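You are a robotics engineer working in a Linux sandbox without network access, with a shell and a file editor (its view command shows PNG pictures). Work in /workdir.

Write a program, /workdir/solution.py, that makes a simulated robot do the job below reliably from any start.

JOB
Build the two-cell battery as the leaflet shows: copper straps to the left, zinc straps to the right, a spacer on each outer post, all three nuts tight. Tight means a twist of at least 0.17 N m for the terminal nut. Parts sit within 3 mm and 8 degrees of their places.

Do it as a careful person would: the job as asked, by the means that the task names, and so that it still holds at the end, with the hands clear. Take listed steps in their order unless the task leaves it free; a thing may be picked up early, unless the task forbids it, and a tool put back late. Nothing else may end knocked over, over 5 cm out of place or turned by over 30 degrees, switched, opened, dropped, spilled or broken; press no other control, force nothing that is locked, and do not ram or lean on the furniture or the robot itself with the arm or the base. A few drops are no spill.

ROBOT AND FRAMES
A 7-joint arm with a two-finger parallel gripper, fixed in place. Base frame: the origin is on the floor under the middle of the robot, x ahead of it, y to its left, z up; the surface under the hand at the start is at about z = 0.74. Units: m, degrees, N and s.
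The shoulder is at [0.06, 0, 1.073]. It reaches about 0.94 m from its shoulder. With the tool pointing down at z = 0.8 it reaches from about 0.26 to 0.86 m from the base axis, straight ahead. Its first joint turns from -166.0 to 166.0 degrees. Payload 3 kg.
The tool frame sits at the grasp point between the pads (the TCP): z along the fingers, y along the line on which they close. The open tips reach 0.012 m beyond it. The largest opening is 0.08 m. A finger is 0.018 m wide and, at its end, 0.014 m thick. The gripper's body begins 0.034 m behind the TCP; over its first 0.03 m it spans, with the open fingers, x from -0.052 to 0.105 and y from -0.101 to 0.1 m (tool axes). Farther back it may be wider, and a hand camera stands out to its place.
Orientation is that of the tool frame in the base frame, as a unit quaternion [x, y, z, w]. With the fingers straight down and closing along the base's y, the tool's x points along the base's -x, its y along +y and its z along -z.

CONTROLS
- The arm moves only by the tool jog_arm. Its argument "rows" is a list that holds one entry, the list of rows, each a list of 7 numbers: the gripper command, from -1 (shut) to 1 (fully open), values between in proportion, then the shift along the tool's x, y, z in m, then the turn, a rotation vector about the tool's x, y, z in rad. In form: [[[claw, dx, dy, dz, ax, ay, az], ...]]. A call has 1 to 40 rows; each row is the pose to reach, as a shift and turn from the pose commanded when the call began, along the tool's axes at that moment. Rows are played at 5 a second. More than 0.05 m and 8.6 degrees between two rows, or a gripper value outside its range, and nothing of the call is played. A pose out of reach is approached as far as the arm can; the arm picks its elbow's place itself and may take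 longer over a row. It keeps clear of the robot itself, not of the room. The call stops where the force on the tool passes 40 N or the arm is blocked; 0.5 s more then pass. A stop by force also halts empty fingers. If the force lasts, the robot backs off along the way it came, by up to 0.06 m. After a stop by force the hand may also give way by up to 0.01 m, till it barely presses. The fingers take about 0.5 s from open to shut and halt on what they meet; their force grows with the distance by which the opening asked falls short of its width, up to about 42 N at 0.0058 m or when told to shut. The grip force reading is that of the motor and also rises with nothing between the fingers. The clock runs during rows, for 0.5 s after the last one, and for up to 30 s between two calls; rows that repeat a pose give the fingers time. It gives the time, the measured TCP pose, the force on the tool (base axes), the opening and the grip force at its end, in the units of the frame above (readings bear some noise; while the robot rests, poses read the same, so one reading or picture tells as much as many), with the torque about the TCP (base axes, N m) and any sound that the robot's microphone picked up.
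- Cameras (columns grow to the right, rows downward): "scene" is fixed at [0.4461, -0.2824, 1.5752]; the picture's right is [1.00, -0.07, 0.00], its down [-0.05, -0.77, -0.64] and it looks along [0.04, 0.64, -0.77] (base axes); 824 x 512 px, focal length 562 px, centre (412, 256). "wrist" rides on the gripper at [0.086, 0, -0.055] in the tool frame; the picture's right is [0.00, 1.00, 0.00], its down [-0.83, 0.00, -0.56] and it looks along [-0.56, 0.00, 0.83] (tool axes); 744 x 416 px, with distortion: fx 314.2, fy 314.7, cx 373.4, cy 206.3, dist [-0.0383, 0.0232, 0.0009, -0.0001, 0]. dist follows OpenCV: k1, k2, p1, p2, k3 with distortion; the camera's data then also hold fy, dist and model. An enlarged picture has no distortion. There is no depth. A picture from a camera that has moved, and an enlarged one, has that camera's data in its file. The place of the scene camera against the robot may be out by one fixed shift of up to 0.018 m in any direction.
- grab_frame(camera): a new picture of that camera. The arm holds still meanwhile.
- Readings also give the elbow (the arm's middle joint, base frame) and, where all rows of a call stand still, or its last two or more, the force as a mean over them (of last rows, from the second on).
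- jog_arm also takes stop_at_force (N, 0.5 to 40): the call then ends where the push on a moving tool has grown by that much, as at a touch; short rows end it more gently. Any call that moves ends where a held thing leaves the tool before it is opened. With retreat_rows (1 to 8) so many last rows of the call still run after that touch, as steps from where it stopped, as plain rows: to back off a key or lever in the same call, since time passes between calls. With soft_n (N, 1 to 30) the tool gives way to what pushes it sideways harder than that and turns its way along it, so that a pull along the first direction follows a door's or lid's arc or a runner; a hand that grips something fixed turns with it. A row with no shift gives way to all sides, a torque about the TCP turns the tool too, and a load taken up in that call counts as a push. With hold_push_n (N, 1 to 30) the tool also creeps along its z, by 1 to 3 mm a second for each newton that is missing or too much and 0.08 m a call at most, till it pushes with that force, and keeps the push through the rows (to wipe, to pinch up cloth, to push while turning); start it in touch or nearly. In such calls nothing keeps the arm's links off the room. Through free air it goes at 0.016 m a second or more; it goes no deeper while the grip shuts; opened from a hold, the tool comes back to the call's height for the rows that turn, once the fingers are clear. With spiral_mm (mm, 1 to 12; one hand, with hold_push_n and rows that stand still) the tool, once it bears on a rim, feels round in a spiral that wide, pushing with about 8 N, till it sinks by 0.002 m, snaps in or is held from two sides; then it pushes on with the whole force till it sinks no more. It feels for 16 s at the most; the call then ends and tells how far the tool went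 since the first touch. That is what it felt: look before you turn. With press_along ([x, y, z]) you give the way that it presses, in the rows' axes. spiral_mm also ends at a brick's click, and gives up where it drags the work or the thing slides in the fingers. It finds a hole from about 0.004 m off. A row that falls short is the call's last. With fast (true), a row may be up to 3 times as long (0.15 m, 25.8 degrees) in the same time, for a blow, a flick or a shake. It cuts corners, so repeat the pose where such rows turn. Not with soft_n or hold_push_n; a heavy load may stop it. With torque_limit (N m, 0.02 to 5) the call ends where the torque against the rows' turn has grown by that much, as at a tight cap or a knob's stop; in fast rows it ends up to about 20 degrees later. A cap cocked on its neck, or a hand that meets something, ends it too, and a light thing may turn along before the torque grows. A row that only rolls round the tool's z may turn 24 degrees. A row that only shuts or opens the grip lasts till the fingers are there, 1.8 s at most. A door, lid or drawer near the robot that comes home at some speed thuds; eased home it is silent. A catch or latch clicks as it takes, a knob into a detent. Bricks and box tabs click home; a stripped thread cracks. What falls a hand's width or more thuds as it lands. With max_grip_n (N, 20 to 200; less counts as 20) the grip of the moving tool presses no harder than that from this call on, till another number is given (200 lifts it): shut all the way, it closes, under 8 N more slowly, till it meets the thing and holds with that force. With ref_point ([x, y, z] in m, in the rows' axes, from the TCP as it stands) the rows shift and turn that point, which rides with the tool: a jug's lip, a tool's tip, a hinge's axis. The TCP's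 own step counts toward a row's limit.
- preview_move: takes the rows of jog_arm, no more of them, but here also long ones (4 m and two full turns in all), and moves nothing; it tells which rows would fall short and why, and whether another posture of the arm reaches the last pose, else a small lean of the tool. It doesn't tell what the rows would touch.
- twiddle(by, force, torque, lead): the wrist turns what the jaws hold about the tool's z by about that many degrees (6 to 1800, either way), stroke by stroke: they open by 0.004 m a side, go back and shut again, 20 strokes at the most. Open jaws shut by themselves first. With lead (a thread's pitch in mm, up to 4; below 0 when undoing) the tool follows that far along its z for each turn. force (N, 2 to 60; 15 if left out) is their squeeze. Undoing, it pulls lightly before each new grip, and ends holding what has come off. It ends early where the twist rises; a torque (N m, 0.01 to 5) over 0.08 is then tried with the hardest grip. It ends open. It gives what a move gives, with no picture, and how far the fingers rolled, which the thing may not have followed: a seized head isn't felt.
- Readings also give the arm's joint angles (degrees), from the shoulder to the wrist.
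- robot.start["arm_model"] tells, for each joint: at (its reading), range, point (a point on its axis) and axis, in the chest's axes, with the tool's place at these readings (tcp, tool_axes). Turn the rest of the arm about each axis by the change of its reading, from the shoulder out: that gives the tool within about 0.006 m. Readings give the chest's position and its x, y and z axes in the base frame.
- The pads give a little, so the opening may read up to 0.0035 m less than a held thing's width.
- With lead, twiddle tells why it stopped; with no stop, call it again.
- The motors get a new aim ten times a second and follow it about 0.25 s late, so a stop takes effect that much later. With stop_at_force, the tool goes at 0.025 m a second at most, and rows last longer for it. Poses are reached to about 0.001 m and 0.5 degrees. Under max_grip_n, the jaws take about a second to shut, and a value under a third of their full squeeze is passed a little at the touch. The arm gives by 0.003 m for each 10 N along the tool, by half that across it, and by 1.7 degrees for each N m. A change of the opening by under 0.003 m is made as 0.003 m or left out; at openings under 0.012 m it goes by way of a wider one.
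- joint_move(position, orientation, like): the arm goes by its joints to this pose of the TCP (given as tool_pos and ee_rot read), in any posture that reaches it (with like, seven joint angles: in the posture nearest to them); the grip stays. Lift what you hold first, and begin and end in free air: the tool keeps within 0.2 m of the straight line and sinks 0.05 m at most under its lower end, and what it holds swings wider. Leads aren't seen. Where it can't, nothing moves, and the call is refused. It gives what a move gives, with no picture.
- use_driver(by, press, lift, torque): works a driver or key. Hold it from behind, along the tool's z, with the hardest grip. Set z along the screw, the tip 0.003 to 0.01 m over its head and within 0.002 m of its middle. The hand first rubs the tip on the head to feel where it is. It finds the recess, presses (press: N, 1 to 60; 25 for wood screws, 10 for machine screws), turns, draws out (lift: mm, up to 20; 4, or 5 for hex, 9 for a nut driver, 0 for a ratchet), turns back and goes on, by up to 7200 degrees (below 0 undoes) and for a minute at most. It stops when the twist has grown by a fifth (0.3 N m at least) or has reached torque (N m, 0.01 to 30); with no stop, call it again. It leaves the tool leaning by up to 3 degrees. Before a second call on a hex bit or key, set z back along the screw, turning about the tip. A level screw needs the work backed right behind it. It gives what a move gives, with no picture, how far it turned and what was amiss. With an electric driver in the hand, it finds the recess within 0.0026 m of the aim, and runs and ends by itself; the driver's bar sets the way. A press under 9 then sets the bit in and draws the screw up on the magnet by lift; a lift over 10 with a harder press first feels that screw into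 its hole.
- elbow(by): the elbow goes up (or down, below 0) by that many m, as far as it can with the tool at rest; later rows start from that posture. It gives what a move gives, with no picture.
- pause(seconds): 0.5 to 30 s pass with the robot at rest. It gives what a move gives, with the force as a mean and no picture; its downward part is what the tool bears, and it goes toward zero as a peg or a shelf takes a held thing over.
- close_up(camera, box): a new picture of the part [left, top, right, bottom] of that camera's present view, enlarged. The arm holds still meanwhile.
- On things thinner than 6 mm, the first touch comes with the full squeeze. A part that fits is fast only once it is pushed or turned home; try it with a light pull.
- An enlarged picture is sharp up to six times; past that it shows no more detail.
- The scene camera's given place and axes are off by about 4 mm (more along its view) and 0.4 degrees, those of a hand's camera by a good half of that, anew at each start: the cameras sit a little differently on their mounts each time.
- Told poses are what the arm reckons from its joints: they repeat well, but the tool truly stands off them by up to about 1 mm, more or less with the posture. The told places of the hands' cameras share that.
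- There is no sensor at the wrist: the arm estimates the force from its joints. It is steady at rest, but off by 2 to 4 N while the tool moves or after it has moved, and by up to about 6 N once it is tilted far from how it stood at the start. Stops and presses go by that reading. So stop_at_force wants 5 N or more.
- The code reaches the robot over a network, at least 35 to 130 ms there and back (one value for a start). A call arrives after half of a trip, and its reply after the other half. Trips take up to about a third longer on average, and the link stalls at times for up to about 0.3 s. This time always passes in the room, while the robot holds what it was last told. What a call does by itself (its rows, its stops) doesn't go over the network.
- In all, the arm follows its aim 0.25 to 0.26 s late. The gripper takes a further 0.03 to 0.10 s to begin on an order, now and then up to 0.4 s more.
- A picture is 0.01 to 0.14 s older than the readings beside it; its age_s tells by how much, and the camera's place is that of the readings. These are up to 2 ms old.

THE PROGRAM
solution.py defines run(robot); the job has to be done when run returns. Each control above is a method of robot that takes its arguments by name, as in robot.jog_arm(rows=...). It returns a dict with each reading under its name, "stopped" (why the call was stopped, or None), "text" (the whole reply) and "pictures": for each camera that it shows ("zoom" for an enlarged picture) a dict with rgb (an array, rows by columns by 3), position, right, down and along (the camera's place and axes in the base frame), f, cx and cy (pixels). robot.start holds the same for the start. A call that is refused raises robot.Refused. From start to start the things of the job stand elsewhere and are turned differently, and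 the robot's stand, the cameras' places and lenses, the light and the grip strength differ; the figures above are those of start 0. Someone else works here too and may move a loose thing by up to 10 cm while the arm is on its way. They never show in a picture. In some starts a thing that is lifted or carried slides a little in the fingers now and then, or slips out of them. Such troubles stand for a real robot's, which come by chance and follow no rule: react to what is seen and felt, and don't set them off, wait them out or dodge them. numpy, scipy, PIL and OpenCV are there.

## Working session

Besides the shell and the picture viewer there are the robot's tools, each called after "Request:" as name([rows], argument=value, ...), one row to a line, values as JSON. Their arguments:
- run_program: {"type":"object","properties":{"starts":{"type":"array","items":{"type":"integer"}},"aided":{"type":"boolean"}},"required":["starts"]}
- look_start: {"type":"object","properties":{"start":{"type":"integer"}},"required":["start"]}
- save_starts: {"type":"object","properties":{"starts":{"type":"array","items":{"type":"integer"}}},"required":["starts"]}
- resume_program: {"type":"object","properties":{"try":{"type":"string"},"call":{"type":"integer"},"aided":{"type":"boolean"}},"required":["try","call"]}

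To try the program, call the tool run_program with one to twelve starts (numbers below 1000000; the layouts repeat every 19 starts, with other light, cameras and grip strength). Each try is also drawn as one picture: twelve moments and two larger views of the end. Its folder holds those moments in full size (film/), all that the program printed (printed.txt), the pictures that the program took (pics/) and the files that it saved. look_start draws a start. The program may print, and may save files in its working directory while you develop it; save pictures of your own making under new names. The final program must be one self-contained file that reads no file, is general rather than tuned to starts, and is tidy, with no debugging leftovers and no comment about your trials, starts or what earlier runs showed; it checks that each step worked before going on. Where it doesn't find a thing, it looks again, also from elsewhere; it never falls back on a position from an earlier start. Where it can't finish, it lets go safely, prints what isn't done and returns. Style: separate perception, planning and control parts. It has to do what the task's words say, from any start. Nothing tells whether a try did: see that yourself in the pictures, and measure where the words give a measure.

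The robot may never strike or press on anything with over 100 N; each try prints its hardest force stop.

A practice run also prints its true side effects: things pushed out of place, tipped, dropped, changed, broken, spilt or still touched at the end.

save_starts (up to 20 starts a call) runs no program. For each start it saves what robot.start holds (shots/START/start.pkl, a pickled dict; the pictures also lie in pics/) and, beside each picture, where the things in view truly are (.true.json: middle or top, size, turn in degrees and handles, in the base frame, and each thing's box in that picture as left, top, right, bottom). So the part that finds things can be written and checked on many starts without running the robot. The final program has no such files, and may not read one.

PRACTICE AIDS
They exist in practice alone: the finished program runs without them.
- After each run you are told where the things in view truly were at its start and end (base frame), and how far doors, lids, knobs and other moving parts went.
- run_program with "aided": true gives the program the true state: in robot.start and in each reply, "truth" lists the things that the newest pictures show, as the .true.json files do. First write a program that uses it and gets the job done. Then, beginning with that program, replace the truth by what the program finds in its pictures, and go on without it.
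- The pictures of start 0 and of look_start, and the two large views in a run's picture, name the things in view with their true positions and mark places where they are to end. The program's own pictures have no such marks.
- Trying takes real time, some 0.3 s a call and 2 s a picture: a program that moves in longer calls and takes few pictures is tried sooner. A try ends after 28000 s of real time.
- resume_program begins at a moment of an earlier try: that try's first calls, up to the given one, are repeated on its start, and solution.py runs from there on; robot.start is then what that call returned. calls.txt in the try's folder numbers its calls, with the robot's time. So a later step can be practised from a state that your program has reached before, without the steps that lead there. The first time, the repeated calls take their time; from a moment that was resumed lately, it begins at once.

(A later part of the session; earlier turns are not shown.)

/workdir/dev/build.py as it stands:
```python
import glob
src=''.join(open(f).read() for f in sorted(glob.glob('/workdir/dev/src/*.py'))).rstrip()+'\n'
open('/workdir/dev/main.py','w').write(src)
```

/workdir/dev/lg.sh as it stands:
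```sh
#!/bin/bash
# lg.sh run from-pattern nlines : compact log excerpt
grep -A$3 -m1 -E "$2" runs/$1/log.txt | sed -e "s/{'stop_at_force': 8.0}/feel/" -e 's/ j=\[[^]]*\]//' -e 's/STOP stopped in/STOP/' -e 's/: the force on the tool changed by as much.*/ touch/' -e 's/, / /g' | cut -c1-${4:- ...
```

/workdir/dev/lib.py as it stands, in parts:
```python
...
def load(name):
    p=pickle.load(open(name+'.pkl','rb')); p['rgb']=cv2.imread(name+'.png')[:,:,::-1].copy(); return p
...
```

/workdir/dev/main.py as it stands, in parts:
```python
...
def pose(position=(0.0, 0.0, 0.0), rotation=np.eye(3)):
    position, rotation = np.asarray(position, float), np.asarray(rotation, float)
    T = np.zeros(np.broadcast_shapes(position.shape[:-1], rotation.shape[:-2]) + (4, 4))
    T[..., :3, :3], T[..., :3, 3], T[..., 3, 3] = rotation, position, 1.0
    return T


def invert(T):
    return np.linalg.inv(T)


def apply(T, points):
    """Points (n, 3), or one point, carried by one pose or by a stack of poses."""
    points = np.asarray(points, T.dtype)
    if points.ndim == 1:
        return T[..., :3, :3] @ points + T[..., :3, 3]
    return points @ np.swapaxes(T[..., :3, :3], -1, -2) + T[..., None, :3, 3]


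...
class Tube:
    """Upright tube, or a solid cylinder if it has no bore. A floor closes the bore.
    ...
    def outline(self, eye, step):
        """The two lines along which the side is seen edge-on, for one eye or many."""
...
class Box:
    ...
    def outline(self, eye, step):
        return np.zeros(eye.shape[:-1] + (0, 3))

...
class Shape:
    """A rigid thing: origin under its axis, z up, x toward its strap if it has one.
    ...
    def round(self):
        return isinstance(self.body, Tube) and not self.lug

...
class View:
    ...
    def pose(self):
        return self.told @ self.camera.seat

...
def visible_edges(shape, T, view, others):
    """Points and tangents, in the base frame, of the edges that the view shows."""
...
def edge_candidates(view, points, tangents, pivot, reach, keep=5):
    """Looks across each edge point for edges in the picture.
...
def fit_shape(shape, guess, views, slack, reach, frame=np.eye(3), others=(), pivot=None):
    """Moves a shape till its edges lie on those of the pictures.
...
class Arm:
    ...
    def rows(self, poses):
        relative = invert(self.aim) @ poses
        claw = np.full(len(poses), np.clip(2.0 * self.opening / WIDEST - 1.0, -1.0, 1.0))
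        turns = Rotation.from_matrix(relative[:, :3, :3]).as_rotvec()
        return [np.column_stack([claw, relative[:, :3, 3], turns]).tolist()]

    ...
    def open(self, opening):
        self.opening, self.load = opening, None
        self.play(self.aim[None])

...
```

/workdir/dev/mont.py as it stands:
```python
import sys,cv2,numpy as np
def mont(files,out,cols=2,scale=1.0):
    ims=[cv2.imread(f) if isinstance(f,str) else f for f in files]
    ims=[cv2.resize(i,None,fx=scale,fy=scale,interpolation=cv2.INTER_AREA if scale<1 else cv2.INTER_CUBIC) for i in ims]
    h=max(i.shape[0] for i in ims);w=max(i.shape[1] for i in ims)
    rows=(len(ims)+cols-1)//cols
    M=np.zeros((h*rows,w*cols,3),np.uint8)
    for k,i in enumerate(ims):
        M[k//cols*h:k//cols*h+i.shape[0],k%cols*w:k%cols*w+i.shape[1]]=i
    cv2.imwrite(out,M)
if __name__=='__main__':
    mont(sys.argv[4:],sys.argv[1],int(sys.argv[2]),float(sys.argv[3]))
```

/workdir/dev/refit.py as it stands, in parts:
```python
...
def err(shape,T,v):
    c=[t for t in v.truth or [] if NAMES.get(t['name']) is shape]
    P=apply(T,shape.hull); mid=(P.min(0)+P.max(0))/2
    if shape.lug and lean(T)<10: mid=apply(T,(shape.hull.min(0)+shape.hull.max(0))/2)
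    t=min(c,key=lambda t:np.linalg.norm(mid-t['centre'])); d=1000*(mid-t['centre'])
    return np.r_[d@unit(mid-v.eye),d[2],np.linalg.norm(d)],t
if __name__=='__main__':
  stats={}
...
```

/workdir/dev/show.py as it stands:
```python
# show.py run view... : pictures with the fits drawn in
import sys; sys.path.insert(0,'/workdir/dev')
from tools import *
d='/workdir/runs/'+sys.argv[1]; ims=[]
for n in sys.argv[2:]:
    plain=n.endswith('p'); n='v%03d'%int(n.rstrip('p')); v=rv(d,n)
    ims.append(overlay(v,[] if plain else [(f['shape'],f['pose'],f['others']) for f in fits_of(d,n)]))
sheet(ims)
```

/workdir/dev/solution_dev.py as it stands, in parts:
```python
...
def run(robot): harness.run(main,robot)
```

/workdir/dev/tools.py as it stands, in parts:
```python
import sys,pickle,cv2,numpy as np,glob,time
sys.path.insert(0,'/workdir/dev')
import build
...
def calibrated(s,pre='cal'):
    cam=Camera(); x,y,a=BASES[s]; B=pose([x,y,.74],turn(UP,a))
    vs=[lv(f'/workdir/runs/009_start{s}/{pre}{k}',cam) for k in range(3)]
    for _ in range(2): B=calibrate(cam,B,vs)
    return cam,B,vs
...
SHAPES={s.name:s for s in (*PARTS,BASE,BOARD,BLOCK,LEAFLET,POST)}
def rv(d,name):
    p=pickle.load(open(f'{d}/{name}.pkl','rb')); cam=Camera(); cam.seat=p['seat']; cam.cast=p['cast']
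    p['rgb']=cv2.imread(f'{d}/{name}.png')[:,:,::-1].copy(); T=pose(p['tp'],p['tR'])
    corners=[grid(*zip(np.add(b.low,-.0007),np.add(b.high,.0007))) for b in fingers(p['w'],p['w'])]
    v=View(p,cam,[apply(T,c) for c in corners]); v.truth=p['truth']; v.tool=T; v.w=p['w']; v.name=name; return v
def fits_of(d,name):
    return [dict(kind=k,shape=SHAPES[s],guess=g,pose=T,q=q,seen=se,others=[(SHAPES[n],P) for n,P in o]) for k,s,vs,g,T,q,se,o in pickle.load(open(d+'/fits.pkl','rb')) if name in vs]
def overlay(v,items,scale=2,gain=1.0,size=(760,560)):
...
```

```bash
cd /workdir; dev/lg.sh 013_start47 "== left copper" 105 175
```

```text
== left copper sleeve direct cost 1.8 depth 0.0130 off 0.0000 tilt 0/0 roll -78/-42 r 0.65 at [0.316 0.602 0.739]  [real 346 cpu 54 s 363 MB]
#59 jog n=24  t=158 p=[0.4022 0.5244 0.8921] F=[-2.7 -0.2 0.7] w=0.0797  
#60 jog n=14  t=161 p=[0.3164 0.6018 0.8631] F=[-1.4 -0.6 0.9] w=0.0797  
#61 look v016 f=691
  locate copper sleeve q0.86 s0.87 moved [-0.6 -0.8 1.0] rot [-0.2  0.4 -0.3] lean 0.2 TRUTH d=[0.9 0.9 0.5] tilt 0 dyaw 0.2
  NOT SEATED left copper sleeve [282.2 21.8 -16.2] lean 0.2 yaw -11.7
#62 jog n=3  t=163 p=[0.3157 0.6014 0.8642] F=[-1.1 -1.0 0.5] w=0.0608  
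#63 jog n=14 feel t=166 p=[0.3153 0.6015 0.8093] F=[-1.8 -0.8 0.6] w=0.0578  
#64 jog n=1 {'max_grip_n': 22.0} t=168 p=[0.3154 0.6015 0.8095] F=[-1.2 -0.7 0.2] w=0.0485  
#65 jog n=22  t=173 p=[0.5306 0.4159 0.9481] F=[-3.6 -1.0 0.7] w=0.0485  
#66 look v017 f=487
  locate_held copper sleeve q0.79 s0.73 moved [-0.8 0.8 0.1] rot [-0.1 -0.1  0.7] lean 0.5 TRUTH d=[0.3 0.9 0.4] tilt 1 dyaw 0.6
#67 jog n=2  t=174 p=[0.5309 0.4159 0.9487] F=[-3.9 -1.5 0.5] w=0.0485  
#68 jog n=2  t=175 p=[0.5309 0.4159 0.9487] F=[-3.8 -1.4 0.5] w=0.0485  
#69 jog n=2  t=176 p=[0.5308 0.4159 0.9487] F=[-3.8 -1.4 0.5] w=0.0485  
#70 jog n=21 feel t=181 p=[0.5308 0.4163 0.8603] F=[-1.2 -1.6 1.0] w=0.0485  
#71 look v018 f=487
  locate_held copper sleeve q0.68 s0.72 moved [0.1 -0.2 -0.1] rot [-0.  -0.1  0.1] lean 0.2 TRUTH d=[0.9 1.0 0.3] tilt 0 dyaw 0.8
  fit_shape post q0.80 s0.69 moved [-0.3 -0.1 -0.4] rot [-0. -0.  0.] lean 0.1 
#72 jog n=6  t=183 p=[0.5305 0.4155 0.8467] F=[-1.5 -0.7 0.2] w=0.0485  
#73 jog n=2  t=184 p=[0.5304 0.4164 0.8466] F=[-1.8 -1.3 -0.1] w=0.0485  
#74 jog n=2  t=185 p=[0.5303 0.4164 0.8473] F=[-2.2 -1.0 -0.1] w=0.0485  
#75 jog n=26 feel t=188 p=[0.5305 0.4163 0.8412] F=[-2.5 -2.3 0.0] w=0.0485 STOP row 13 touch
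#76 jog n=14  t=191 p=[0.5299 0.4164 0.9489] F=[-1.0 -1.0 -0.2] w=0.0485  
#77 look v019 f=487
  locate_held copper sleeve q0.78 s0.72 moved [-1.0 0.0 0.3] rot [ 0.7 -1.3  0.6] lean 1.9 TRUTH d=[0.0 -0.0 0.7] tilt 2 dyaw 0.8
#78 jog n=2  t=193 p=[0.5313 0.4168 0.9486] F=[-2.4 -1.5 -0.3] w=0.0485  
#79 jog n=2  t=194 p=[0.5306 0.4161 0.9494] F=[-2.1 -1.1 -0.3] w=0.0485  
#80 jog n=2  t=195 p=[0.5309 0.4166 0.949] F=[-2.1 -1.0 -0.1] w=0.0485  
#81 jog n=21 feel t=199 p=[0.5312 0.4167 0.86] F=[-3.0 -1.5 -0.7] w=0.0485  
#82 look v020 f=475
  locate_held copper sleeve q0.68 s0.72 moved [0.2 0.1 -0.4] rot [ 0.  -0.1  0. ] lean 0.1 TRUTH d=[0.5 0.4 -0.1] tilt 0 dyaw 0.6
  fit_shape post q0.79 s0.68 moved [-0.3 -0.2 -0.4] rot [-0. -0. -0.] lean 0.1 
#83 jog n=6  t=202 p=[0.5304 0.4163 0.8466] F=[-1.5 -0.4 -1.0] w=0.0485  
#84 jog n=2  t=202 p=[0.5304 0.4163 0.8468] F=[-1.4 -0.4 -1.0] w=0.0485  
#85 jog n=26 feel t=206 p=[0.5301 0.4162 0.8407] F=[-0.6 -2.7 -0.6] w=0.0485 STOP row 12 touch
#86 jog n=14  t=209 p=[0.5303 0.4169 0.95] F=[-2.9 0.7 -1.8] w=0.0485  
#87 look v021 f=477
  locate_held copper sleeve q0.77 s0.71 moved [-1.1 0.6 0.3] rot [ 0.9 -1.4  0.5] lean 1.8 TRUTH d=[0.6 0.9 0.6] tilt 2 dyaw 0.4
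#88 jog n=2  t=210 p=[0.5306 0.4172 0.9493] F=[-3.1 0.7 -0.5] w=0.0485  
#89 jog n=2  t=211 p=[0.5309 0.4153 0.9489] F=[-2.8 1.1 -0.8] w=0.0485  
#90 jog n=2  t=212 p=[0.5306 0.417 0.9486] F=[-2.5 -0.1 -1.4] w=0.0485  
#91 jog n=21 feel t=217 p=[0.5312 0.4157 0.8605] F=[-2.9 -0.7 0.1] w=0.0485  
#92 look v022 f=464
  locate_held copper sleeve q0.68 s0.71 moved [-0.3 -0.0 -0.2] rot [ 0.1 -0.   0.3] lean 0.4 TRUTH d=[-0.0 0.4 0.4] tilt 1 dyaw 1.1
  fit_shape post q0.79 s0.68 moved [-0.4 -0.0 -0.5] rot [-0.  0. -0.] lean 0.1 
#93 jog n=6  t=219 p=[0.5307 0.4159 0.8467] F=[-2.8 -1.7 0.2] w=0.0485  
#94 jog n=26 feel t=222 p=[0.5304 0.4159 0.841] F=[-2.6 -1.6 0.6] w=0.0485 STOP row 13 touch
#95 jog n=14  t=226 p=[0.5311 0.4159 0.9489] F=[-1.4 -0.1 -2.9] w=0.0485  
!! left copper sleeve: the part does not go down
#96 jog n=19  t=230 p=[0.3028 0.4177 0.9491] F=[-0.9 -2.2 -0.5] w=0.0485  
#97 look v023 f=465
  locate_held copper sleeve q0.84 s0.69 moved [1.7 -0.2 0.3] rot [ 1.1 -1.4  0.1] lean 1.8 TRUTH d=[1.2 0.8 0.8] tilt 2 dyaw -0.2
#98 jog n=2  t=231 p=[0.3027 0.4168 0.9489] F=[-1.2 -2.5 0.2] w=0.0485  
#99 jog n=2  t=232 p=[0.3014 0.4163 0.9486] F=[-0.7 -2.5 0.3] w=0.0485  
#100 jog n=2  t=233 p=[0.3015 0.4163 0.9483] F=[-0.2 -2.0 0.7] w=0.0485  
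#101 jog n=30 feel t=240 p=[0.3015 0.4168 0.8149] F=[-0.4 -0.1 -0.1] w=0.0485  
#102 jog n=2  t=241 p=[0.3015 0.4168 0.8151] F=[-0.4 -0.2 -0.1] w=0.0485  
#103 jog n=2  t=242 p=[0.3012 0.4159 0.815] F=[0.0 -0.7 -0.3] w=0.0485  
#104 jog n=2  t=243 p=[0.302 0.4154 0.8149] F=[-0.4 -0.2 -0.4] w=0.0485  
#105 jog n=16 feel t=246 p=[0.3014 0.4164 0.809] F=[-1.7 -1.2 1.9] w=0.0485 STOP row 12 touch
#106 jog n=1  t=247 p=[0.3014 0.4164 0.809] F=[-1.6 -1.1 1.0] w=0.0585  
#107 jog n=10 feel t=250 p=[0.3024 0.4142 0.8389] F=[-2.4 -0.7 -0.1] w=0.0585  
#108 jog n=4  t=251 p=[0.302 0.4111 0.8637] F=[-2.3 -0.1 0.0] w=0.0800  
#109 look v024 f=672
  locate copper sleeve q0.86 s0.83 moved [0.1 -0.2 0.5] rot [-0.   0.1  0.1] lean 0.1 TRUTH d=[1.2 0.9 0.5] tilt 0 dyaw 0.1
== left copper sleeve direct cost 1.4 depth 0.0130 off 0.0000 tilt 0/0 roll 15/-72 r 0.48 at [0.303 0.416 0.741]  [real 519 cpu 58 s 363 MB]
#110 jog n=18  t=257 p=[0.303 0.4165 0.8647] F=[-2.9 -0.1 1.6] w=0.0800  
#111 look v025 f=656
  locate copper sleeve q0.87 s0.82 moved [-0.0 -0.2 -0.1] rot [ 0.   0.  -0.1] lean 0.1 TRUTH d=[1.2 0.7 0.4] tilt 0 dyaw -0.0
  NOT SEATED left copper sleeve [159.6 161.8 -15.9] lean 0.1 yaw 105.1
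#112 jog n=3  t=259 p=[0.3026 0.4155 0.8643] F=[-3.4 -0.6 1.2] w=0.0601  
#113 jog n=14 feel t=262 p=[0.3028 0.4156 0.8099] F=[-1.2 -1.0 2.8] w=0.0601  
#114 jog n=1 {'max_grip_n': 22.0} t=264 p=[0.3028 0.4156 0.8098] F=[-1.2 -1.0 3.0] w=0.0485  
#115 jog n=29  t=266 p=[0.3027 0.4151 0.9383] F=[-1.0 -1.8 -0.5] w=0.0335 STOP row 9: the held thing left the tool; the commanded pose is now the measured one {'stopped in row
!! left copper sleeve: the part slipped out of the fingers
#116 jog n=1  t=267 p=[0.3028 0.4148 0.9385] F=[-0.9 -1.6 -0.3] w=0.0436  
#117 jog n=10 feel t=270 p=[0.3029 0.4148 0.9689] F=[-1.6 -2.1 0.1] w=0.0436  
#118 jog n=11  t=272 p=[0.2903 0.4082 0.9797] F=[0.2 -1.7 -0.7] w=0.0796  
#119 look v026 f=311
#120 jog n=16  t=276 p=[0.3095 0.4021 0.9797] F=[-2.2 0.0 -0.6] w=0.0796  
#121 look v027 f=311
  locate copper sleeve q0.40 s1.06 moved [-5.7 -5.4 -0.0] rot [ 0.1  0.1 -3.8] lean 0.1 TRUTH d=[-72.9 -50.5 16.1] tilt 0 dyaw 9.1
  locate rod block q0.00 s0.00 moved [0.0 0.0 0.0] rot [-0.1 -0.1 -0. ] lean 0.0 
  locate parts board q0.78 s1.14 moved [1.4 -1.0 -0.8] rot [-0.1  0.   0.1] lean 0.1 TRUTH d=[2.7 -0.3 -1.2] tilt 0
  locate copper sleeve q0.85 s0.37 moved [1.2 0.6 -0.5] rot [0.2 0.1 0.6] lean 0.0 TRUTH d=[2.8 2.0 -0.5] tilt 0 dyaw 0.5
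  locate porous pot q0.87 s0.48 moved [0.9 -0.6 -0.2] rot [ 0.   0.2 -0. ] lean 0.0 TRUTH d=[1.4 -0.1 0.6] tilt 0
  locate porous pot q0.83 s0.09 moved [-0.5 -0.1 1.4] rot [-1.1  2.   0. ] lean 2.2 TRUTH d=[0.5 0.9 2.2] tilt 0
  locate zinc rod q0.00 s0.00 moved [0.0 0.0 0.0] rot [ 0. -0.  0.] lean 0.0 TRUTH d=[1.5 0.7 0.8] tilt 0 dyaw 0.5
  locate zinc rod q0.00 s0.00 moved [0.0 0.0 0.0] rot [ 0.1 -0.   0. ] lean 0.0 TRUTH d=[1.2 0.8 0.7] tilt 0 dyaw 0.2
  locate nut q0.92 s0.84 moved [0.5 -0.9 -0.3] rot [-0.  0. -0.] lean 0.0 TRUTH d=[1.2 0.7 -0.5] tilt 0
  locate nut q0.88 s0.86 moved [0.1 -0.6 0.3] rot [ 0.  0. -0.] lean 0.0 TRUTH d=[1.5 1.1 0.2] tilt 0
  locate nut q0.54 s1.29 moved [1.3 -0.1 0.2] rot [ 0.  0. -0.] lean 0.0 TRUTH d=[3.5 2.5 -1.6] tilt 90
  locate spacer q0.80 s0.98 moved [0.4 -0.6 -0.0] rot [-0.  0. -0.] lean 0.0 TRUTH d=[1.9 0.0 -0.0] tilt 0
  locate spacer q0.73 s0.97 moved [0.2 -0.8 -0.1] rot [-0.  0. -0.] lean 0.0 TRUTH d=[1.7 0.0 -0.0] tilt 0
  search copper sleeve  q0.81 s1.8 [0.304 0.416 0.74 ] l0 TRUTH d=[1.3 1.0 0.2] tilt 0 dyaw -0.4
== left copper sleeve direct cost 1.4 depth 0.0130 off 0.0000 tilt 0/0 roll 14/-72 r 0.48 at [0.304 0.416 0.74 ]  [real 556 cpu 65 s 363 MB]
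#122 jog n=16  t=286 p=[0.3047 0.4162 0.8638] F=[-1.1 -0.8 0.2] w=0.0796  
#123 look v028 f=655
  locate copper sleeve q0.87 s0.82 moved [-0.3 -0.1 0.3] rot [0.1 0.1 0.8] lean 0.1 TRUTH d=[1.1 0.7 0.5] tilt 0 dyaw 0.5
  NOT SEATED left copper sleeve [158.8 161.1 -15.8] lean 0.1 yaw 104.6
#124 jog n=3  t=288 p=[0.3039 0.4151 0.8644] F=[-0.7 -0.8 0.1] w=0.0601  
#125 jog n=14 feel t=291 p=[0.3034 0.4162 0.8094] F=[-2.8 -0.9 0.0] w=0.0601  
#126 jog n=1 {'max_grip_n': 22.0} t=293 p=[0.3034 0.4163 0.8094] F=[-2.8 -1.0 0.0] w=0.0485  
#127 jog n=28  t=299 p=[0.5307 0.4161 0.9497] F=[-1.7 0.3 1.5] w=0.0485  
#128 look v029 f=493
```

```bash
cd /workdir; python dev/show.py 013_start47 18 18p 22 30; dev/lg.sh 013_start47 "^#128 " 22 175
```

```text
#128 look v029 f=493
  locate_held copper sleeve q0.84 s0.69 moved [-1.1 1.2 -0.4] rot [ 0.1  0.2 -0.1] lean 0.3 TRUTH d=[0.4 0.6 0.2] tilt 0 dyaw -0.1
#129 jog n=2  t=300 p=[0.531 0.4146 0.9502] F=[-1.1 0.5 1.7] w=0.0485  
#130 jog n=2  t=301 p=[0.5311 0.4153 0.9488] F=[-1.1 0.5 0.7] w=0.0485  
#131 jog n=2  t=302 p=[0.5312 0.4154 0.9496] F=[-1.3 0.4 0.3] w=0.0485  
#132 jog n=21 feel t=307 p=[0.5316 0.4153 0.8606] F=[-2.0 0.6 0.7] w=0.0485  
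#133 look v030 f=493
  locate_held copper sleeve q0.78 s0.65 moved [0.1 0.2 0.3] rot [-0.  0.  0.] lean 0.2 TRUTH d=[0.3 1.0 0.5] tilt 0 dyaw -0.1
  fit_shape post q0.76 s0.45 moved [-0.7 -0.4 -0.4] rot [ 0. -0.  0.] lean 0.1 
#134 jog n=6  t=309 p=[0.5307 0.4151 0.847] F=[-1.2 -0.9 1.2] w=0.0485  
#135 jog n=26 feel t=315 p=[0.5302 0.4149 0.8257] F=[-2.6 -0.6 0.8] w=0.0485  
#136 jog n=1  t=316 p=[0.5303 0.4146 0.8249] F=[-3.0 -1.0 0.9] w=0.0585  
#137 jog n=10 feel t=319 p=[0.5304 0.4146 0.855] F=[-2.7 -0.2 0.0] w=0.0585  
#138 jog n=4  t=320 p=[0.5301 0.4145 0.88] F=[-2.5 -0.5 -1.4] w=0.0800  
#139 look v031 f=653
  locate copper sleeve q0.78 s0.74 moved [-0.9 -0.2 0.4] rot [-0. -0.  0.] lean 0.2 TRUTH d=[1.0 0.8 0.7] tilt 0 dyaw -0.1
  SITS left copper sleeve [0.5 0.8 0.4] lean 0.1 yaw 0.0
== right copper sleeve direct cost 4.1 depth 0.0116 off 0.0003 tilt 10/10 roll -84/-63 r 0.71 at [0.597 0.462 0.74 ]  [real 623 cpu 68 s 363 MB]
#140 jog n=15  t=326 p=[0.59 0.4679 0.8647] F=[-1.6 0.1 0.8] w=0.0800  
#141 look v032 f=658
  locate copper sleeve q0.86 s0.81 moved [-1.1 -0.1 0.5] rot [ 0.1  0.2 -0.1] lean 0.1 TRUTH d=[0.5 1.3 0.5] tilt 0 dyaw -0.2
  NOT SEATED right copper sleeve [85.4 -78.0 -15.7] lean 0.2 yaw -13.1
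#142 jog n=3  t=328 p=[0.5886 0.4683 0.8647] F=[-1.4 0.0 0.8] w=0.0601  
```

View /tmp/m.png

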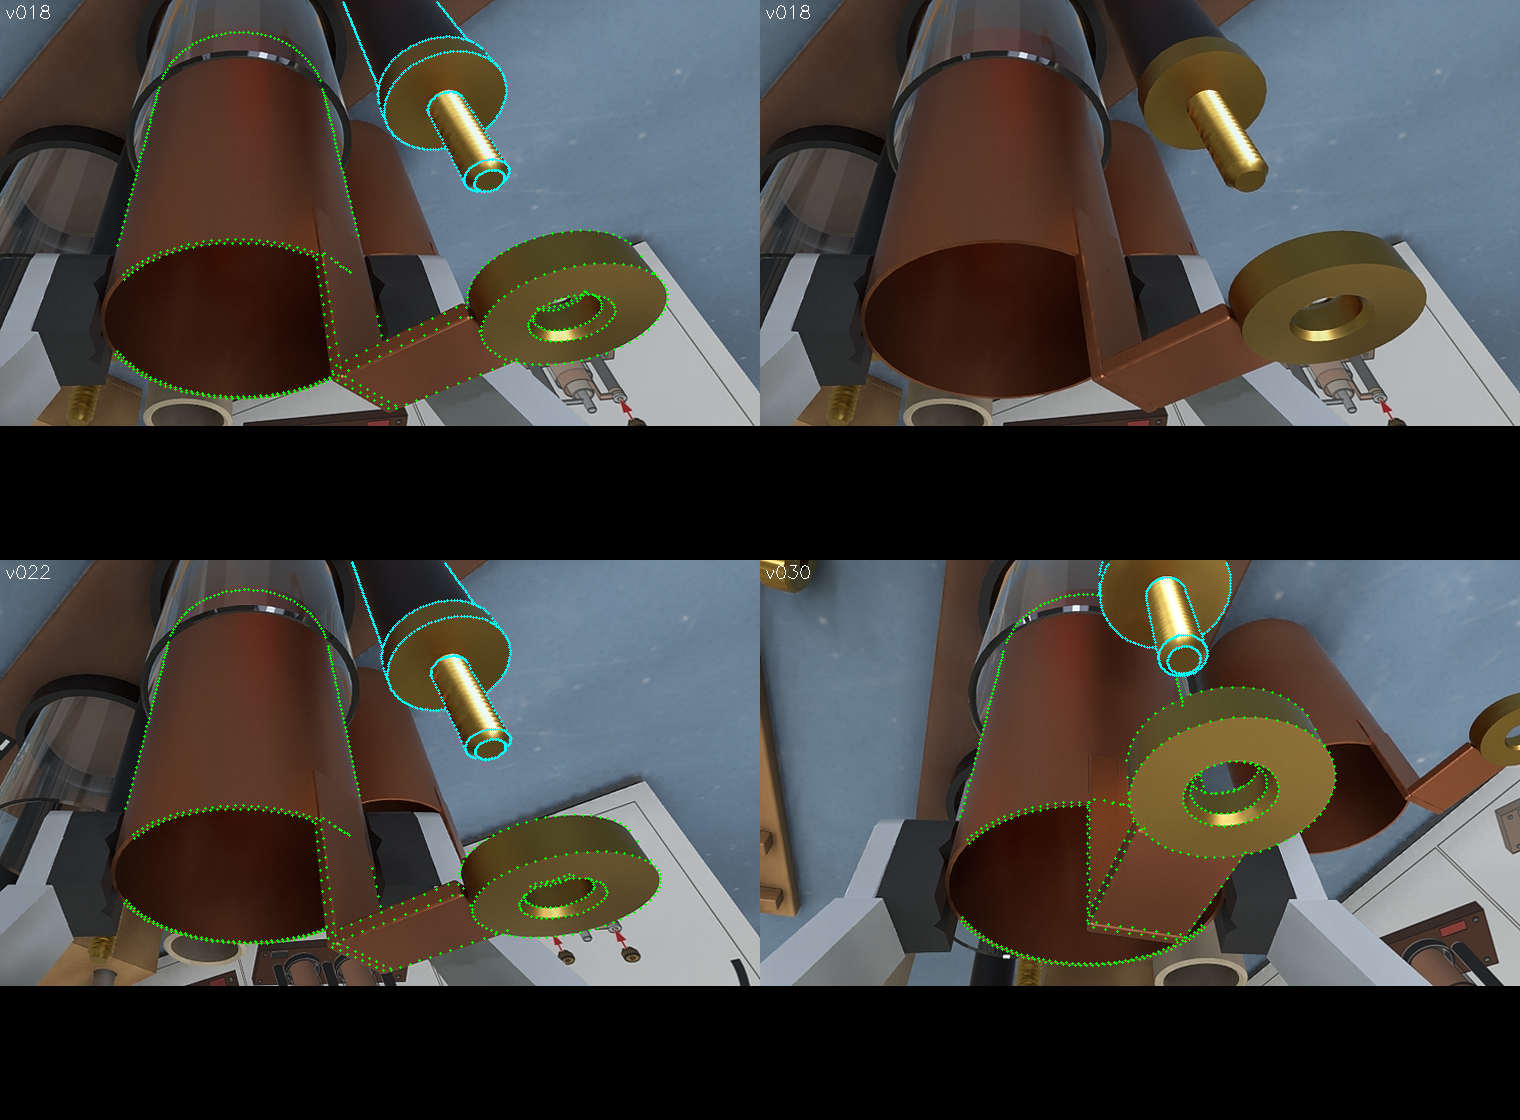

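```bash
cd /workdir; cat > dev/sum.sh <<'E'
#!/bin/bash
# sum.sh run... : plans and setbacks in brief
for r in "$@"; do echo "--- $r"; awk '/^== /{printf "%s%s%s", (n++?" | ":""), substr($2,1,1) substr($3,1,3), ($0~/STAGE/?"*":"")} /hold_push/{printf " GROPE"} /^!! /{printf " <%s>", substr($0,index($0,":")+2,28)} /locate_held/{h++} /^== /{h=0} /locate_held/&&h>2{printf "+"} END{print ""}' runs/$r/log.txt; done
E
chmod +x dev/sum.sh; dev/sum.sh 013_start{38,39,43,47,50,56}; dev/lg.sh 013_start38 "== left jar" 32 170 | grep -v "q0.00"; dev/lg.sh 013_start47 "== left zinc" 60 200 | grep -v "q0.00" | grep -v "locate [njsp]"
```

```text
--- 013_start38
ljar <the jar is not where it shou> | ljar | rjar | lcop | rcop | lpor | rpor | lspa++ GROPE | rspa | lzin | rzin | lnut | mnut | mnut | rnut <! The battery is built and i>
--- 013_start39
ljar | rjar | lcop | rcop | lpor | rpor | lspa | rspa | lzin | rzin | lnut | mnut | mnut | rnut <! The battery is built and i>
--- 013_start43
ljar | rjar | lcop | rcop | lpor | rpor | lspa++ | rspa++ | lzin | rzin | rzin | lnut | mnut | rnut <! The battery is built and i>
--- 013_start47
ljar | rjar | lcop++++ <the part does not go down>+ | lcop <the part slipped out of the > | lcop | rcop | lpor | rpor | lspa | rspa++ GROPE | lzin <the part slipped out of the > | lzin <the zinc rod is not where it> | lzin | rzin | lnut | mnut | rnut <the nut is not where it shou> | rnut* | rnut <! The battery is built and i>
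--- 013_start50
ljar | rjar | lcop | rcop | lpor | rpor | lspa++ | rspa++ GROPE | lzin | rzin | lnut | mnut | rnut <! The battery is built and i>
--- 013_start56
ljar | rjar | lcop | rcop | lpor | rpor* | rpor | lspa++ | rspa | lzin | rzin | lnut | mnut | rnut <! The battery is built and i>
== left jar direct cost 2.1 depth 0.0180 off 0.0030 tilt 0/0 roll 61/68 r 0.58 at [0.356 0.496 0.739]  [real 186 cpu 50 s 347 MB]
#21 jog n=17  t=75 p=[0.3544 0.4982 0.847] F=[-0.4 -0.6 2.5] w=0.0800  
#22 look v010 f=646
  locate jar q0.09 s1.00 moved [-6.2 -2.1 -0.1] rot [ 0.   0.1 -0. ] lean 0.0 TRUTH d=[15.7 -58.4 -0.6] tilt 0
!! left jar: the jar is not where it should be
#23 jog n=1  t=76 p=[0.3544 0.4982 0.8469] F=[-0.5 -0.6 2.6] w=0.0800  
#24 jog n=10 feel t=79 p=[0.3535 0.498 0.8769] F=[-0.5 0.0 -1.6] w=0.0800  
#25 jog n=21  t=84 p=[0.342 0.4919 0.9801] F=[2.5 -1.3 0.4] w=0.0800  
#26 look v011 f=311
#27 jog n=16  t=88 p=[0.3611 0.4854 0.9796] F=[-0.1 -0.2 0.4] w=0.0800  
#28 look v012 f=311
  locate jar q0.27 s0.62 moved [-1.1 -0.7 -1.9] rot [ 4.   6.7 -0. ] lean 7.5 TRUTH d=[155.7 -24.2 10.0] tilt 0
  locate parts board q0.87 s0.60 moved [0.1 -1.0 -0.6] rot [-0.1  0.   0.1] lean 0.0 TRUTH d=[1.5 -1.8 0.1] tilt 0
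  locate copper sleeve q0.78 s1.89 moved [-0.1 -0.3 0.6] rot [-0.1  0.1  0.1] lean 0.3 TRUTH d=[1.8 -1.6 0.4] tilt 0 dyaw 1.2
  locate copper sleeve q0.79 s1.48 moved [-0.5 0.4 0.0] rot [-0.2 -0.   0.4] lean 0.1 TRUTH d=[1.9 -0.4 0.7] tilt 0 dyaw 0.5
  locate nut q0.79 s1.68 moved [-1.0 0.7 1.0] rot [ 0.  0. -0.] lean 0.0 TRUTH d=[1.3 0.2 1.2] tilt 0
  locate nut q0.87 s0.83 moved [0.7 -1.2 -0.3] rot [0. 0. 0.] lean 0.0 TRUTH d=[1.9 -2.2 -0.3] tilt 0
  locate nut q0.87 s0.88 moved [0.8 -1.3 -0.1] rot [ 0.  0. -0.] lean 0.0 TRUTH d=[2.1 -2.4 -0.1] tilt 0
  locate jar q0.75 s2.00 moved [-0.9 0.2 0.7] rot [-0.1  0.   0. ] lean 0.0 TRUTH d=[0.5 -0.3 0.3] tilt 0
  search jar  q0.75 s2.0 [0.374 0.368 0.74 ] l0 TRUTH d=[0.5 -0.2 0.3] tilt 0 | q0.74 s2.0 [0.323 0.589 0.741] l0 TRUTH d=[1.8 -0.9 0.7] tilt 0
== left jar direct cost 2.1 depth 0.0180 off 0.0030 tilt 0/0 roll 10/68 r 0.49 at [0.374 0.368 0.74 ]  [real 235 cpu 54 s 347 MB]
#29 jog n=17  t=95 p=[0.3755 0.3698 0.8477] F=[0.5 0.3 2.6] w=0.0800  
#30 look v013 f=647
  locate jar q0.77 s1.00 moved [-0.4 -0.7 -0.1] rot [-0.1 -0.   0. ] lean 0.1 TRUTH d=[0.1 -0.9 0.1] tilt 0
  NOT SEATED left jar [-95.4 126.4 -11.1] lean 0.2 yaw 0.0
#31 jog n=3  t=97 p=[0.3745 0.37 0.8468] F=[0.5 -0.6 1.9] w=0.0690  
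== left zinc rod direct cost 0.2 depth 0.0180 off 0.0000 tilt 0/0 roll 114/93 r 0.75 at [0.762 0.274 0.745]  [real 1014 cpu 84 s 363 MB]
#245 jog n=12  t=530 p=[0.7621 0.2741 0.8993] F=[-2.0 -1.6 -1.2] w=0.0796  
#246 look v052 f=627
  locate zinc rod q0.89 s0.84 moved [-0.3 0.4 -0.5] rot [ 0.1 -0.  -0.2] lean 0.1 TRUTH d=[1.1 1.0 0.3] tilt 0 dyaw 0.3
  NOT SEATED left zinc rod [264.4 63.4 -14.9] lean 0.1 yaw 0.4
#247 jog n=3  t=532 p=[0.7617 0.2736 0.8986] F=[-1.9 -1.0 -1.0] w=0.0241  
#248 jog n=14 feel t=535 p=[0.7615 0.2748 0.8436] F=[-1.6 -0.2 0.9] w=0.0241  
#249 jog n=1 {'max_grip_n': 60.0} t=536 p=[0.7612 0.2743 0.8435] F=[-1.2 -0.7 0.7] w=0.0137  
#250 jog n=21  t=537 p=[0.7613 0.2749 0.8931] F=[-0.5 -1.8 -0.3] w=0.0000 STOP row 4: the held thing left the tool; the commanded pose is now the measured one {'stopped in row 4': 'the held thing left
!! left zinc rod: the part slipped out of the fingers
#251 jog n=1  t=538 p=[0.7611 0.2747 0.8929] F=[-0.8 -1.4 -0.2] w=0.0100  
#252 jog n=10 feel t=541 p=[0.7613 0.2746 0.923] F=[-2.4 -0.5 -0.2] w=0.0100  
#253 jog n=19  t=546 p=[0.7275 0.28 0.9668] F=[-2.2 -2.1 1.3] w=0.0796  
#254 jog n=5  t=547 p=[0.7194 0.2815 0.9755] F=[-1.6 -0.1 0.1] w=0.0796  
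#255 look v053 f=311
#256 jog n=16  t=551 p=[0.7592 0.2609 0.9791] F=[-1.6 1.0 0.5] w=0.0796  
#257 look v054 f=311
  locate zinc rod q0.59 s0.63 moved [2.0 0.4 0.5] rot [1.1 2.4 0.3] lean 2.7 TRUTH d=[-228.3 143.9 15.0] tilt 0 dyaw 0.2
  locate rod block q0.86 s1.78 moved [0.0 0.3 -0.1] rot [-0.  -0.  -0.1] lean 0.1 TRUTH d=[1.2 1.3 0.2] tilt 0
  locate zinc rod q0.77 s1.67 moved [0.2 0.5 -0.4] rot [ 0.1  0.  -0.1] lean 0.1 TRUTH d=[1.4 1.2 0.3] tilt 0 dyaw 0.2
  locate zinc rod q0.59 s0.63 moved [0.5 0.1 0.4] rot [ 0.6  0.1 -0.1] lean 3.1 TRUTH d=[-227.8 144.0 15.4] tilt 0 dyaw 0.0
  search nut  q0.57 s1.0 [0.855 0.296 0.775] l26 TRUTH d=[377.6 27.2 27.4] tilt 0
== left zinc rod direct cost 0.2 depth 0.0180 off 0.0000 tilt 3/0 roll 94/93 r 0.63 at [0.532 0.42  0.761]  [real 1055 cpu 92 s 363 MB]
#258 jog n=12  t=561 p=[0.5335 0.4118 0.9155] F=[0.4 -0.1 0.2] w=0.0796  
#259 look v055 f=629
  locate zinc rod q0.44 s0.72 moved [-1.4 -1.1 -1.1] rot [-1.7 -2.5 -0.3] lean 0.1 TRUTH d=[-229.4 142.8 15.4] tilt 0 dyaw -0.3
!! left zinc rod: the zinc rod is not where it should be
#260 jog n=1  t=562 p=[0.5338 0.4117 0.9154] F=[0.4 -0.2 0.2] w=0.0796  
#261 jog n=10 feel t=565 p=[0.5335 0.4103 0.9449] F=[0.3 0.7 -1.1] w=0.0796  
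#262 jog n=19  t=570 p=[0.5206 0.4086 0.9777] F=[-2.2 0.2 -0.2] w=0.0796  
#263 jog n=2  t=571 p=[0.5195 0.4091 0.9798] F=[-2.1 -0.1 -0.5] w=0.0796  
#264 look v056 f=311
#265 jog n=16  t=575 p=[0.5364 0.3972 0.9793] F=[-2.7 1.1 1.0] w=0.0796  
#266 look v057 f=311
  locate zinc rod q0.38 s1.50 moved [1.8 1.9 -1.7] rot [-0.  -0.1 -3.1] lean 0.0 TRUTH d=[-229.7 144.3 14.0] tilt 0 dyaw -3.2
  locate rod block q0.89 s0.63 moved [-0.4 -0.4 0.2] rot [ 0.  -0.  -0.1] lean 0.1 TRUTH d=[0.8 0.9 0.4] tilt 0
  locate zinc rod q0.77 s0.10 moved [1.9 -0.7 -0.0] rot [-0.  -0.1  0. ] lean 0.0 TRUTH d=[3.3 0.5 0.3] tilt 0 dyaw 0.2
  search zinc rod  
  search zinc rod anyhow 
#267 jog n=12  t=582 p=[0.6459 0.1116 1.0281] F=[-0.9 1.0 2.2] w=0.0796  
#268 look v058 f=311
#269 jog n=11  t=586 p=[0.47 0.2887 1.0272] F=[0.1 -0.4 -0.3] w=0.0796  
#270 look v059 f=311
#271 jog n=11  t=589 p=[0.2933 0.4664 1.0264] F=[-2.2 -0.9 -0.9] w=0.0796  
#272 look v060 f=311
#273 jog n=9  t=591 p=[0.435 0.603 1.0219] F=[-0.1 -1.5 1.0] w=0.0796  
#274 look v061 f=311
#275 jog n=11  t=594 p=[0.6103 0.4258 1.0221] F=[-1.1 0.7 0.8] w=0.0796  
#276 look v062 f=311
#277 jog n=11  t=597 p=[0.7608 0.2252 1.0107] F=[-2.7 -0.3 0.0] w=0.0796  
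#278 look v063 f=311
  locate rod block q0.91 s3.17 moved [0.4 -0.0 0.0] rot [-0.1  0.1  0.1] lean 0.1 TRUTH d=[1.2 0.9 0.5] tilt 0
```

```bash
cd /workdir; cat > dev/dims.py <<'E'
"""Refines shape dimensions over many close-ups (poses marginalised)."""
import sys; sys.path.insert(0,'/workdir/dev')
from tools import *
from refit import err
cv2.setNumThreads(1)
def lug(p): return Tube('brass',p['lr'],p['lt']-p['lh'],p['lt'],bore=p['lb'],sink=p['ls'],x=p['lx'])
LUG=dict(lr=9,lt=90,lh=4,lb=3.4,ls=.8,lx=50)
def sleeve(p):
    L=lug(p); return Shape('copper sleeve',[Tube('copper',p['r'],p['z0'],p['h'],bore=p['b']),Box('copper',(p['x0'],-p['w'],p['h']),(p['x1'],p['w'],p['s1'])),Box('copper',(p['x0'],-p['w'],p['s0']),(.042,p['w'],p['s1'])),L],.0015,lug=L)
def rod(p):
    L=lug(p); return Shape('zinc rod',[Tube('steel',p['r'],p['z0'],p['h'],bevel=p['c']),Box('steel',(.006,-p['w'],p['s0']),(.042,p['w'],p['s1'])),L],.0012,lug=L,mark=2)
MODELS={
 'spacer':(lambda p:Shape('spacer',[Tube('steel',p['r'],0,p['h'],bore=p['b'],sink=p['s'])],.0008),dict(r=10,h=4,b=3.4,s=.8),['r']),
 'nut':(lambda p:Shape('nut',[Tube('brass',p['r'],p['z'],p['h'],bore=p['b'],bevel=p['c']),Tube('brass',p['r2'],p['z0'],p['z'],bore=p['b'])],.0008),dict(r=11.5,z=4,h=14,b=3.3,c=1,r2=8,z0=0),['r','h']),
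 'copper sleeve':(sleeve,dict(LUG,r=24.4,z0=0,h=70,b=23.6,x0=23.3,x1=24.5,w=6,s0=87.3,s1=88.6),['lx','lt']),
 'zinc rod':(rod,dict(LUG,r=7,z0=0,h=105,c=1,w=5,s0=87.3,s1=88.6),['lx','lt']),
 'porous pot':(lambda p:Shape('porous pot',[Tube('clay',p['r'],p['z0'],p['h'],bore=p['b'],floor=.004,bevel=p['c'],sink=p['s'])],.0015),dict(r=17,z0=0,h=82,b=14,c=.8,s=.8),['r','h']),
 'jar':(lambda p:Shape('jar',[Tube('glass',p['r'],p['z0'],p['h'],bore=p['b'],floor=.004)],.002),dict(r=29.4,z0=0,h=58,b=27.6),['r','h']),
 'post':(lambda p:Shape('post',[Tube('brass',p['r'],p['z0'],p['z1']),Tube('brass',p['sr'],p['z1'],p['top'],bevel=p['c']),Tube('black',p['cr'],.012,p['z0'])],.0008),dict(r=10,z0=97,z1=102,sr=3,top=121,c=1,cr=9),['r','z1'])}
def pts(shape,T,v):
    eye=apply(invert(T),v.eye); rows=shape.fine_edges
    sides=np.concatenate([pc.outline(eye,shape.step) for pc in shape.pieces])
    return apply(T,np.concatenate([rows[:,0],sides]))
def data(name,runs,most):
    out=[]
    for d in runs:
        d='/workdir/runs/'+d
        for k,s,vs,g,T,q,se,o in pickle.load(open(d+'/fits.pkl','rb')):
            if s==name and len(vs)==1 and q>.6 and se>.3: out.append((d,vs[0],k,T,[(SHAPES[n],P) for n,P in o]))
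    np.random.default_rng(0).shuffle(out); res=[]
    for d,n,k,T,o in out:
        v=rv(d,n)
        if v.f<400 or (name!='post' and err(SHAPES[name],T,v)[0][2]>3): continue
        v.slopes; v.rgb=None; v.run=d; v.kind=k; res.append([v,T,o])
        if len(res)==most: break
    return res
if __name__=='__main__':
  name=sys.argv[1]; make,P,fixed=MODELS[name]; P={k:x/1000+1.3e-6 for k,x in P.items()}; P0=dict(P)
  D=data(name,sys.argv[2:],40); free=[k for k in P if k not in fixed]
  for it in range(7):
    sh=make(P); alt=[make({**P,k:P[k]+1e-7}) for k in free]; H=np.eye(len(free))/.0005**2; g=np.array([P0[k]-P[k] for k in free])/.0005**2; qs=[]; back=[]
    for item in D:
        v,T,o=item
        if it in(0,6):
            f=fit_shape(sh,T,[v],(.001,.001,.001,1,1,1),.001,others=o); qs.append(f.quality); T=item[1]=f.pose
        p,t,_=visible_edges(sh,T,v,o); allp=pts(sh,T,v); idx=np.linalg.norm(p[:,None]-allp,axis=2).argmin(1); c=apply(T,sh.middle)
        off,w,pix,J=edge_candidates(v,p,t,c,.0007)
        A=[pts(a,T,v) for a in alt]
        if any(len(a)!=len(allp) for a in A): continue
        Jt=np.stack([((a-allp)[idx]*J[:,:3]).sum(1)/1e-7 for a in A],1)
        sig=np.hypot(.6*pix,[.0003,.0002,.00015,.0001,.0001,.00008,.00008][it])
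        vote=w*np.exp(-.5*(off/sig[:,None])**2); m=vote.sum(1); r=(vote*off).sum(1)/(m+1e-9); W=m/(m+.15)/sig**2*.3
        Hpp=(J.T*W)@J+np.diag([1e5]*3+[3e3]*3); Hpt=(J.T*W)@Jt; K=np.linalg.solve(Hpp,Hpt); x0=np.linalg.solve(Hpp,(J.T*W)@r)
        H+=(Jt.T*W)@Jt-Hpt.T@K; g+=(Jt.T*W)@r-Hpt.T@x0; back.append((item,c,x0,K))
    d=np.linalg.solve(H,g)
    for k,x in zip(free,d): P[k]+=x
    for item,c,x0,K in back:
        s=x0-K@d; R=Rotation.from_rotvec(s[3:]).as_matrix(); item[1]=pose(c+s[:3]-R@c,R)@item[1]
    if qs: print(name,len(back),'q %.3f'%np.mean(qs),{k:round(1000*float(x),2) for k,x in P.items()} if it else '')
E
R="011_start19 013_start38 013_start39 013_start43 013_start47 013_start50 013_start56"
(for n in spacer nut post "porous pot"; do python dev/dims.py "$n" $R; done > /tmp/d1.txt 2>&1 &  for n in "copper sleeve" "zinc rod" jar; do python dev/dims.py "$n" $R; done > /tmp/d2.txt 2>&1; wait); cat /tmp/d1.txt /tmp/d2.txt; grep -h -B1 -A0 hold_push runs/013*/log.txt | cut -c1-330 | sed 's/F=.*//'
```

```text
spacer 40 q 0.836 
spacer 40 q 0.852 {'r': 10.0, 'h': 4.07, 'b': 3.45, 's': 0.73}
nut 0 q 0.814 
nut 0 q 0.814 {'r': 11.5, 'z': 4.0, 'h': 14.0, 'b': 3.3, 'c': 1.0, 'r2': 8.0, 'z0': 0.0}
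post 0 q 0.648 
post 0 q 0.647 {'r': 10.0, 'z0': 97.0, 'z1': 102.0, 'sr': 3.0, 'top': 121.0, 'c': 1.0, 'cr': 9.0}
porous pot 38 q 0.633 
porous pot 38 q 0.872 {'r': 17.0, 'z0': 0.42, 'h': 82.0, 'b': 13.86, 'c': -0.0, 's': -0.0}
copper sleeve 0 q 0.750 
copper sleeve 0 q 0.749 {'lr': 9.0, 'lt': 90.0, 'lh': 4.0, 'lb': 3.4, 'ls': 0.8, 'lx': 50.0, 'r': 24.4, 'z0': 0.0, 'h': 70.0, 'b': 23.6, 'x0': 23.3, 'x1': 24.5, 'w': 6.0, 's0': 87.3, 's1': 88.6}
zinc rod 0 q 0.839 
zinc rod 0 q 0.838 {'lr': 9.0, 'lt': 90.0, 'lh': 4.0, 'lb': 3.4, 'ls': 0.8, 'lx': 50.0, 'r': 7.0, 'z0': 0.0, 'h': 105.0, 'c': 1.0, 'w': 5.0, 's0': 87.3, 's1': 88.6}
jar 0 q 0.799 
jar 0 q 0.799 {'r': 29.4, 'z0': 0.0, 'h': 58.0, 'b': 27.6}
#172 jog n=17 {'stop_at_force': 8.0} t=385 p=[0.4948, 0.3806, 0.8707] 
#173 jog n=10 {'hold_push_n': 5.0, 'spiral_mm': 3.0, 'press_along': [0.019603583980396407, -0.0809849039190151, 0.9965225260034773]} t=389 p=[0.4944, 0.3799, 0.8592] 
--
#239 jog n=22 {'stop_at_force': 8.0} t=514 p=[0.636, 0.3113, 0.8729] 
#240 jog n=10 {'hold_push_n': 5.0, 'spiral_mm': 3.0, 'press_along': [0.017263935125821646, -0.019530613652240746, 0.9996601981045055]} t=521 p=[0.6355, 0.3099, 0.855] 
--
#197 jog n=22 {'stop_at_force': 8.0} t=417 p=[0.5651, 0.4512, 0.8716] 
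#198 jog n=10 {'hold_push_n': 5.0, 'spiral_mm': 3.0, 'press_along': [0.017941523110157235, -0.04400011595813913, 0.9988704077827907]} t=420 p=[0.5647, 0.4506, 0.8547] 
```

```bash
cd /workdir; sed -i 's/P={k:x\/1000+1.3e-6 for k,x in P.items()}/P={k:x\/1000+1e-6*(i+1)**1.3*.3 for i,(k,x) in enumerate(P.items())}/' dev/dims.py
R="011_start19 013_start38 013_start39 013_start43 013_start47 013_start50 013_start56"
(for n in nut post jar; do python dev/dims.py "$n" $R; done > /tmp/d1.txt 2>&1 &  for n in "copper sleeve" "zinc rod"; do python dev/dims.py "$n" $R; done > /tmp/d2.txt 2>&1; wait); cat /tmp/d1.txt /tmp/d2.txt
```

```text
nut 40 q 0.814 
nut 40 q 0.817 {'r': 11.5, 'z': 4.03, 'h': 14.0, 'b': 3.26, 'c': 1.02, 'r2': 7.97, 'z0': 0.05}
post 40 q 0.647 
post 40 q 0.651 {'r': 10.0, 'z0': 96.9, 'z1': 102.0, 'sr': 2.98, 'top': 121.12, 'c': 1.04, 'cr': 9.0}
jar 40 q 0.799 
jar 40 q 0.813 {'r': 29.4, 'z0': 1.58, 'h': 58.0, 'b': 27.52}
copper sleeve 40 q 0.750 
copper sleeve 40 q 0.777 {'lr': 9.02, 'lt': 90.0, 'lh': 4.0, 'lb': 3.46, 'ls': 0.72, 'lx': 50.0, 'r': 24.48, 'z0': -0.07, 'h': 70.15, 'b': 23.68, 'x0': 22.6, 'x1': 24.29, 'w': 6.0, 's0': 87.2, 's1': 88.81}
zinc rod 40 q 0.838 
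zinc rod 40 q 0.849 {'lr': 8.99, 'lt': 90.0, 'lh': 4.02, 'lb': 3.48, 'ls': 0.69, 'lx': 50.0, 'r': 6.98, 'z0': -0.52, 'h': 105.22, 'c': 0.97, 'w': 4.93, 's0': 87.09, 's1': 88.97}
```

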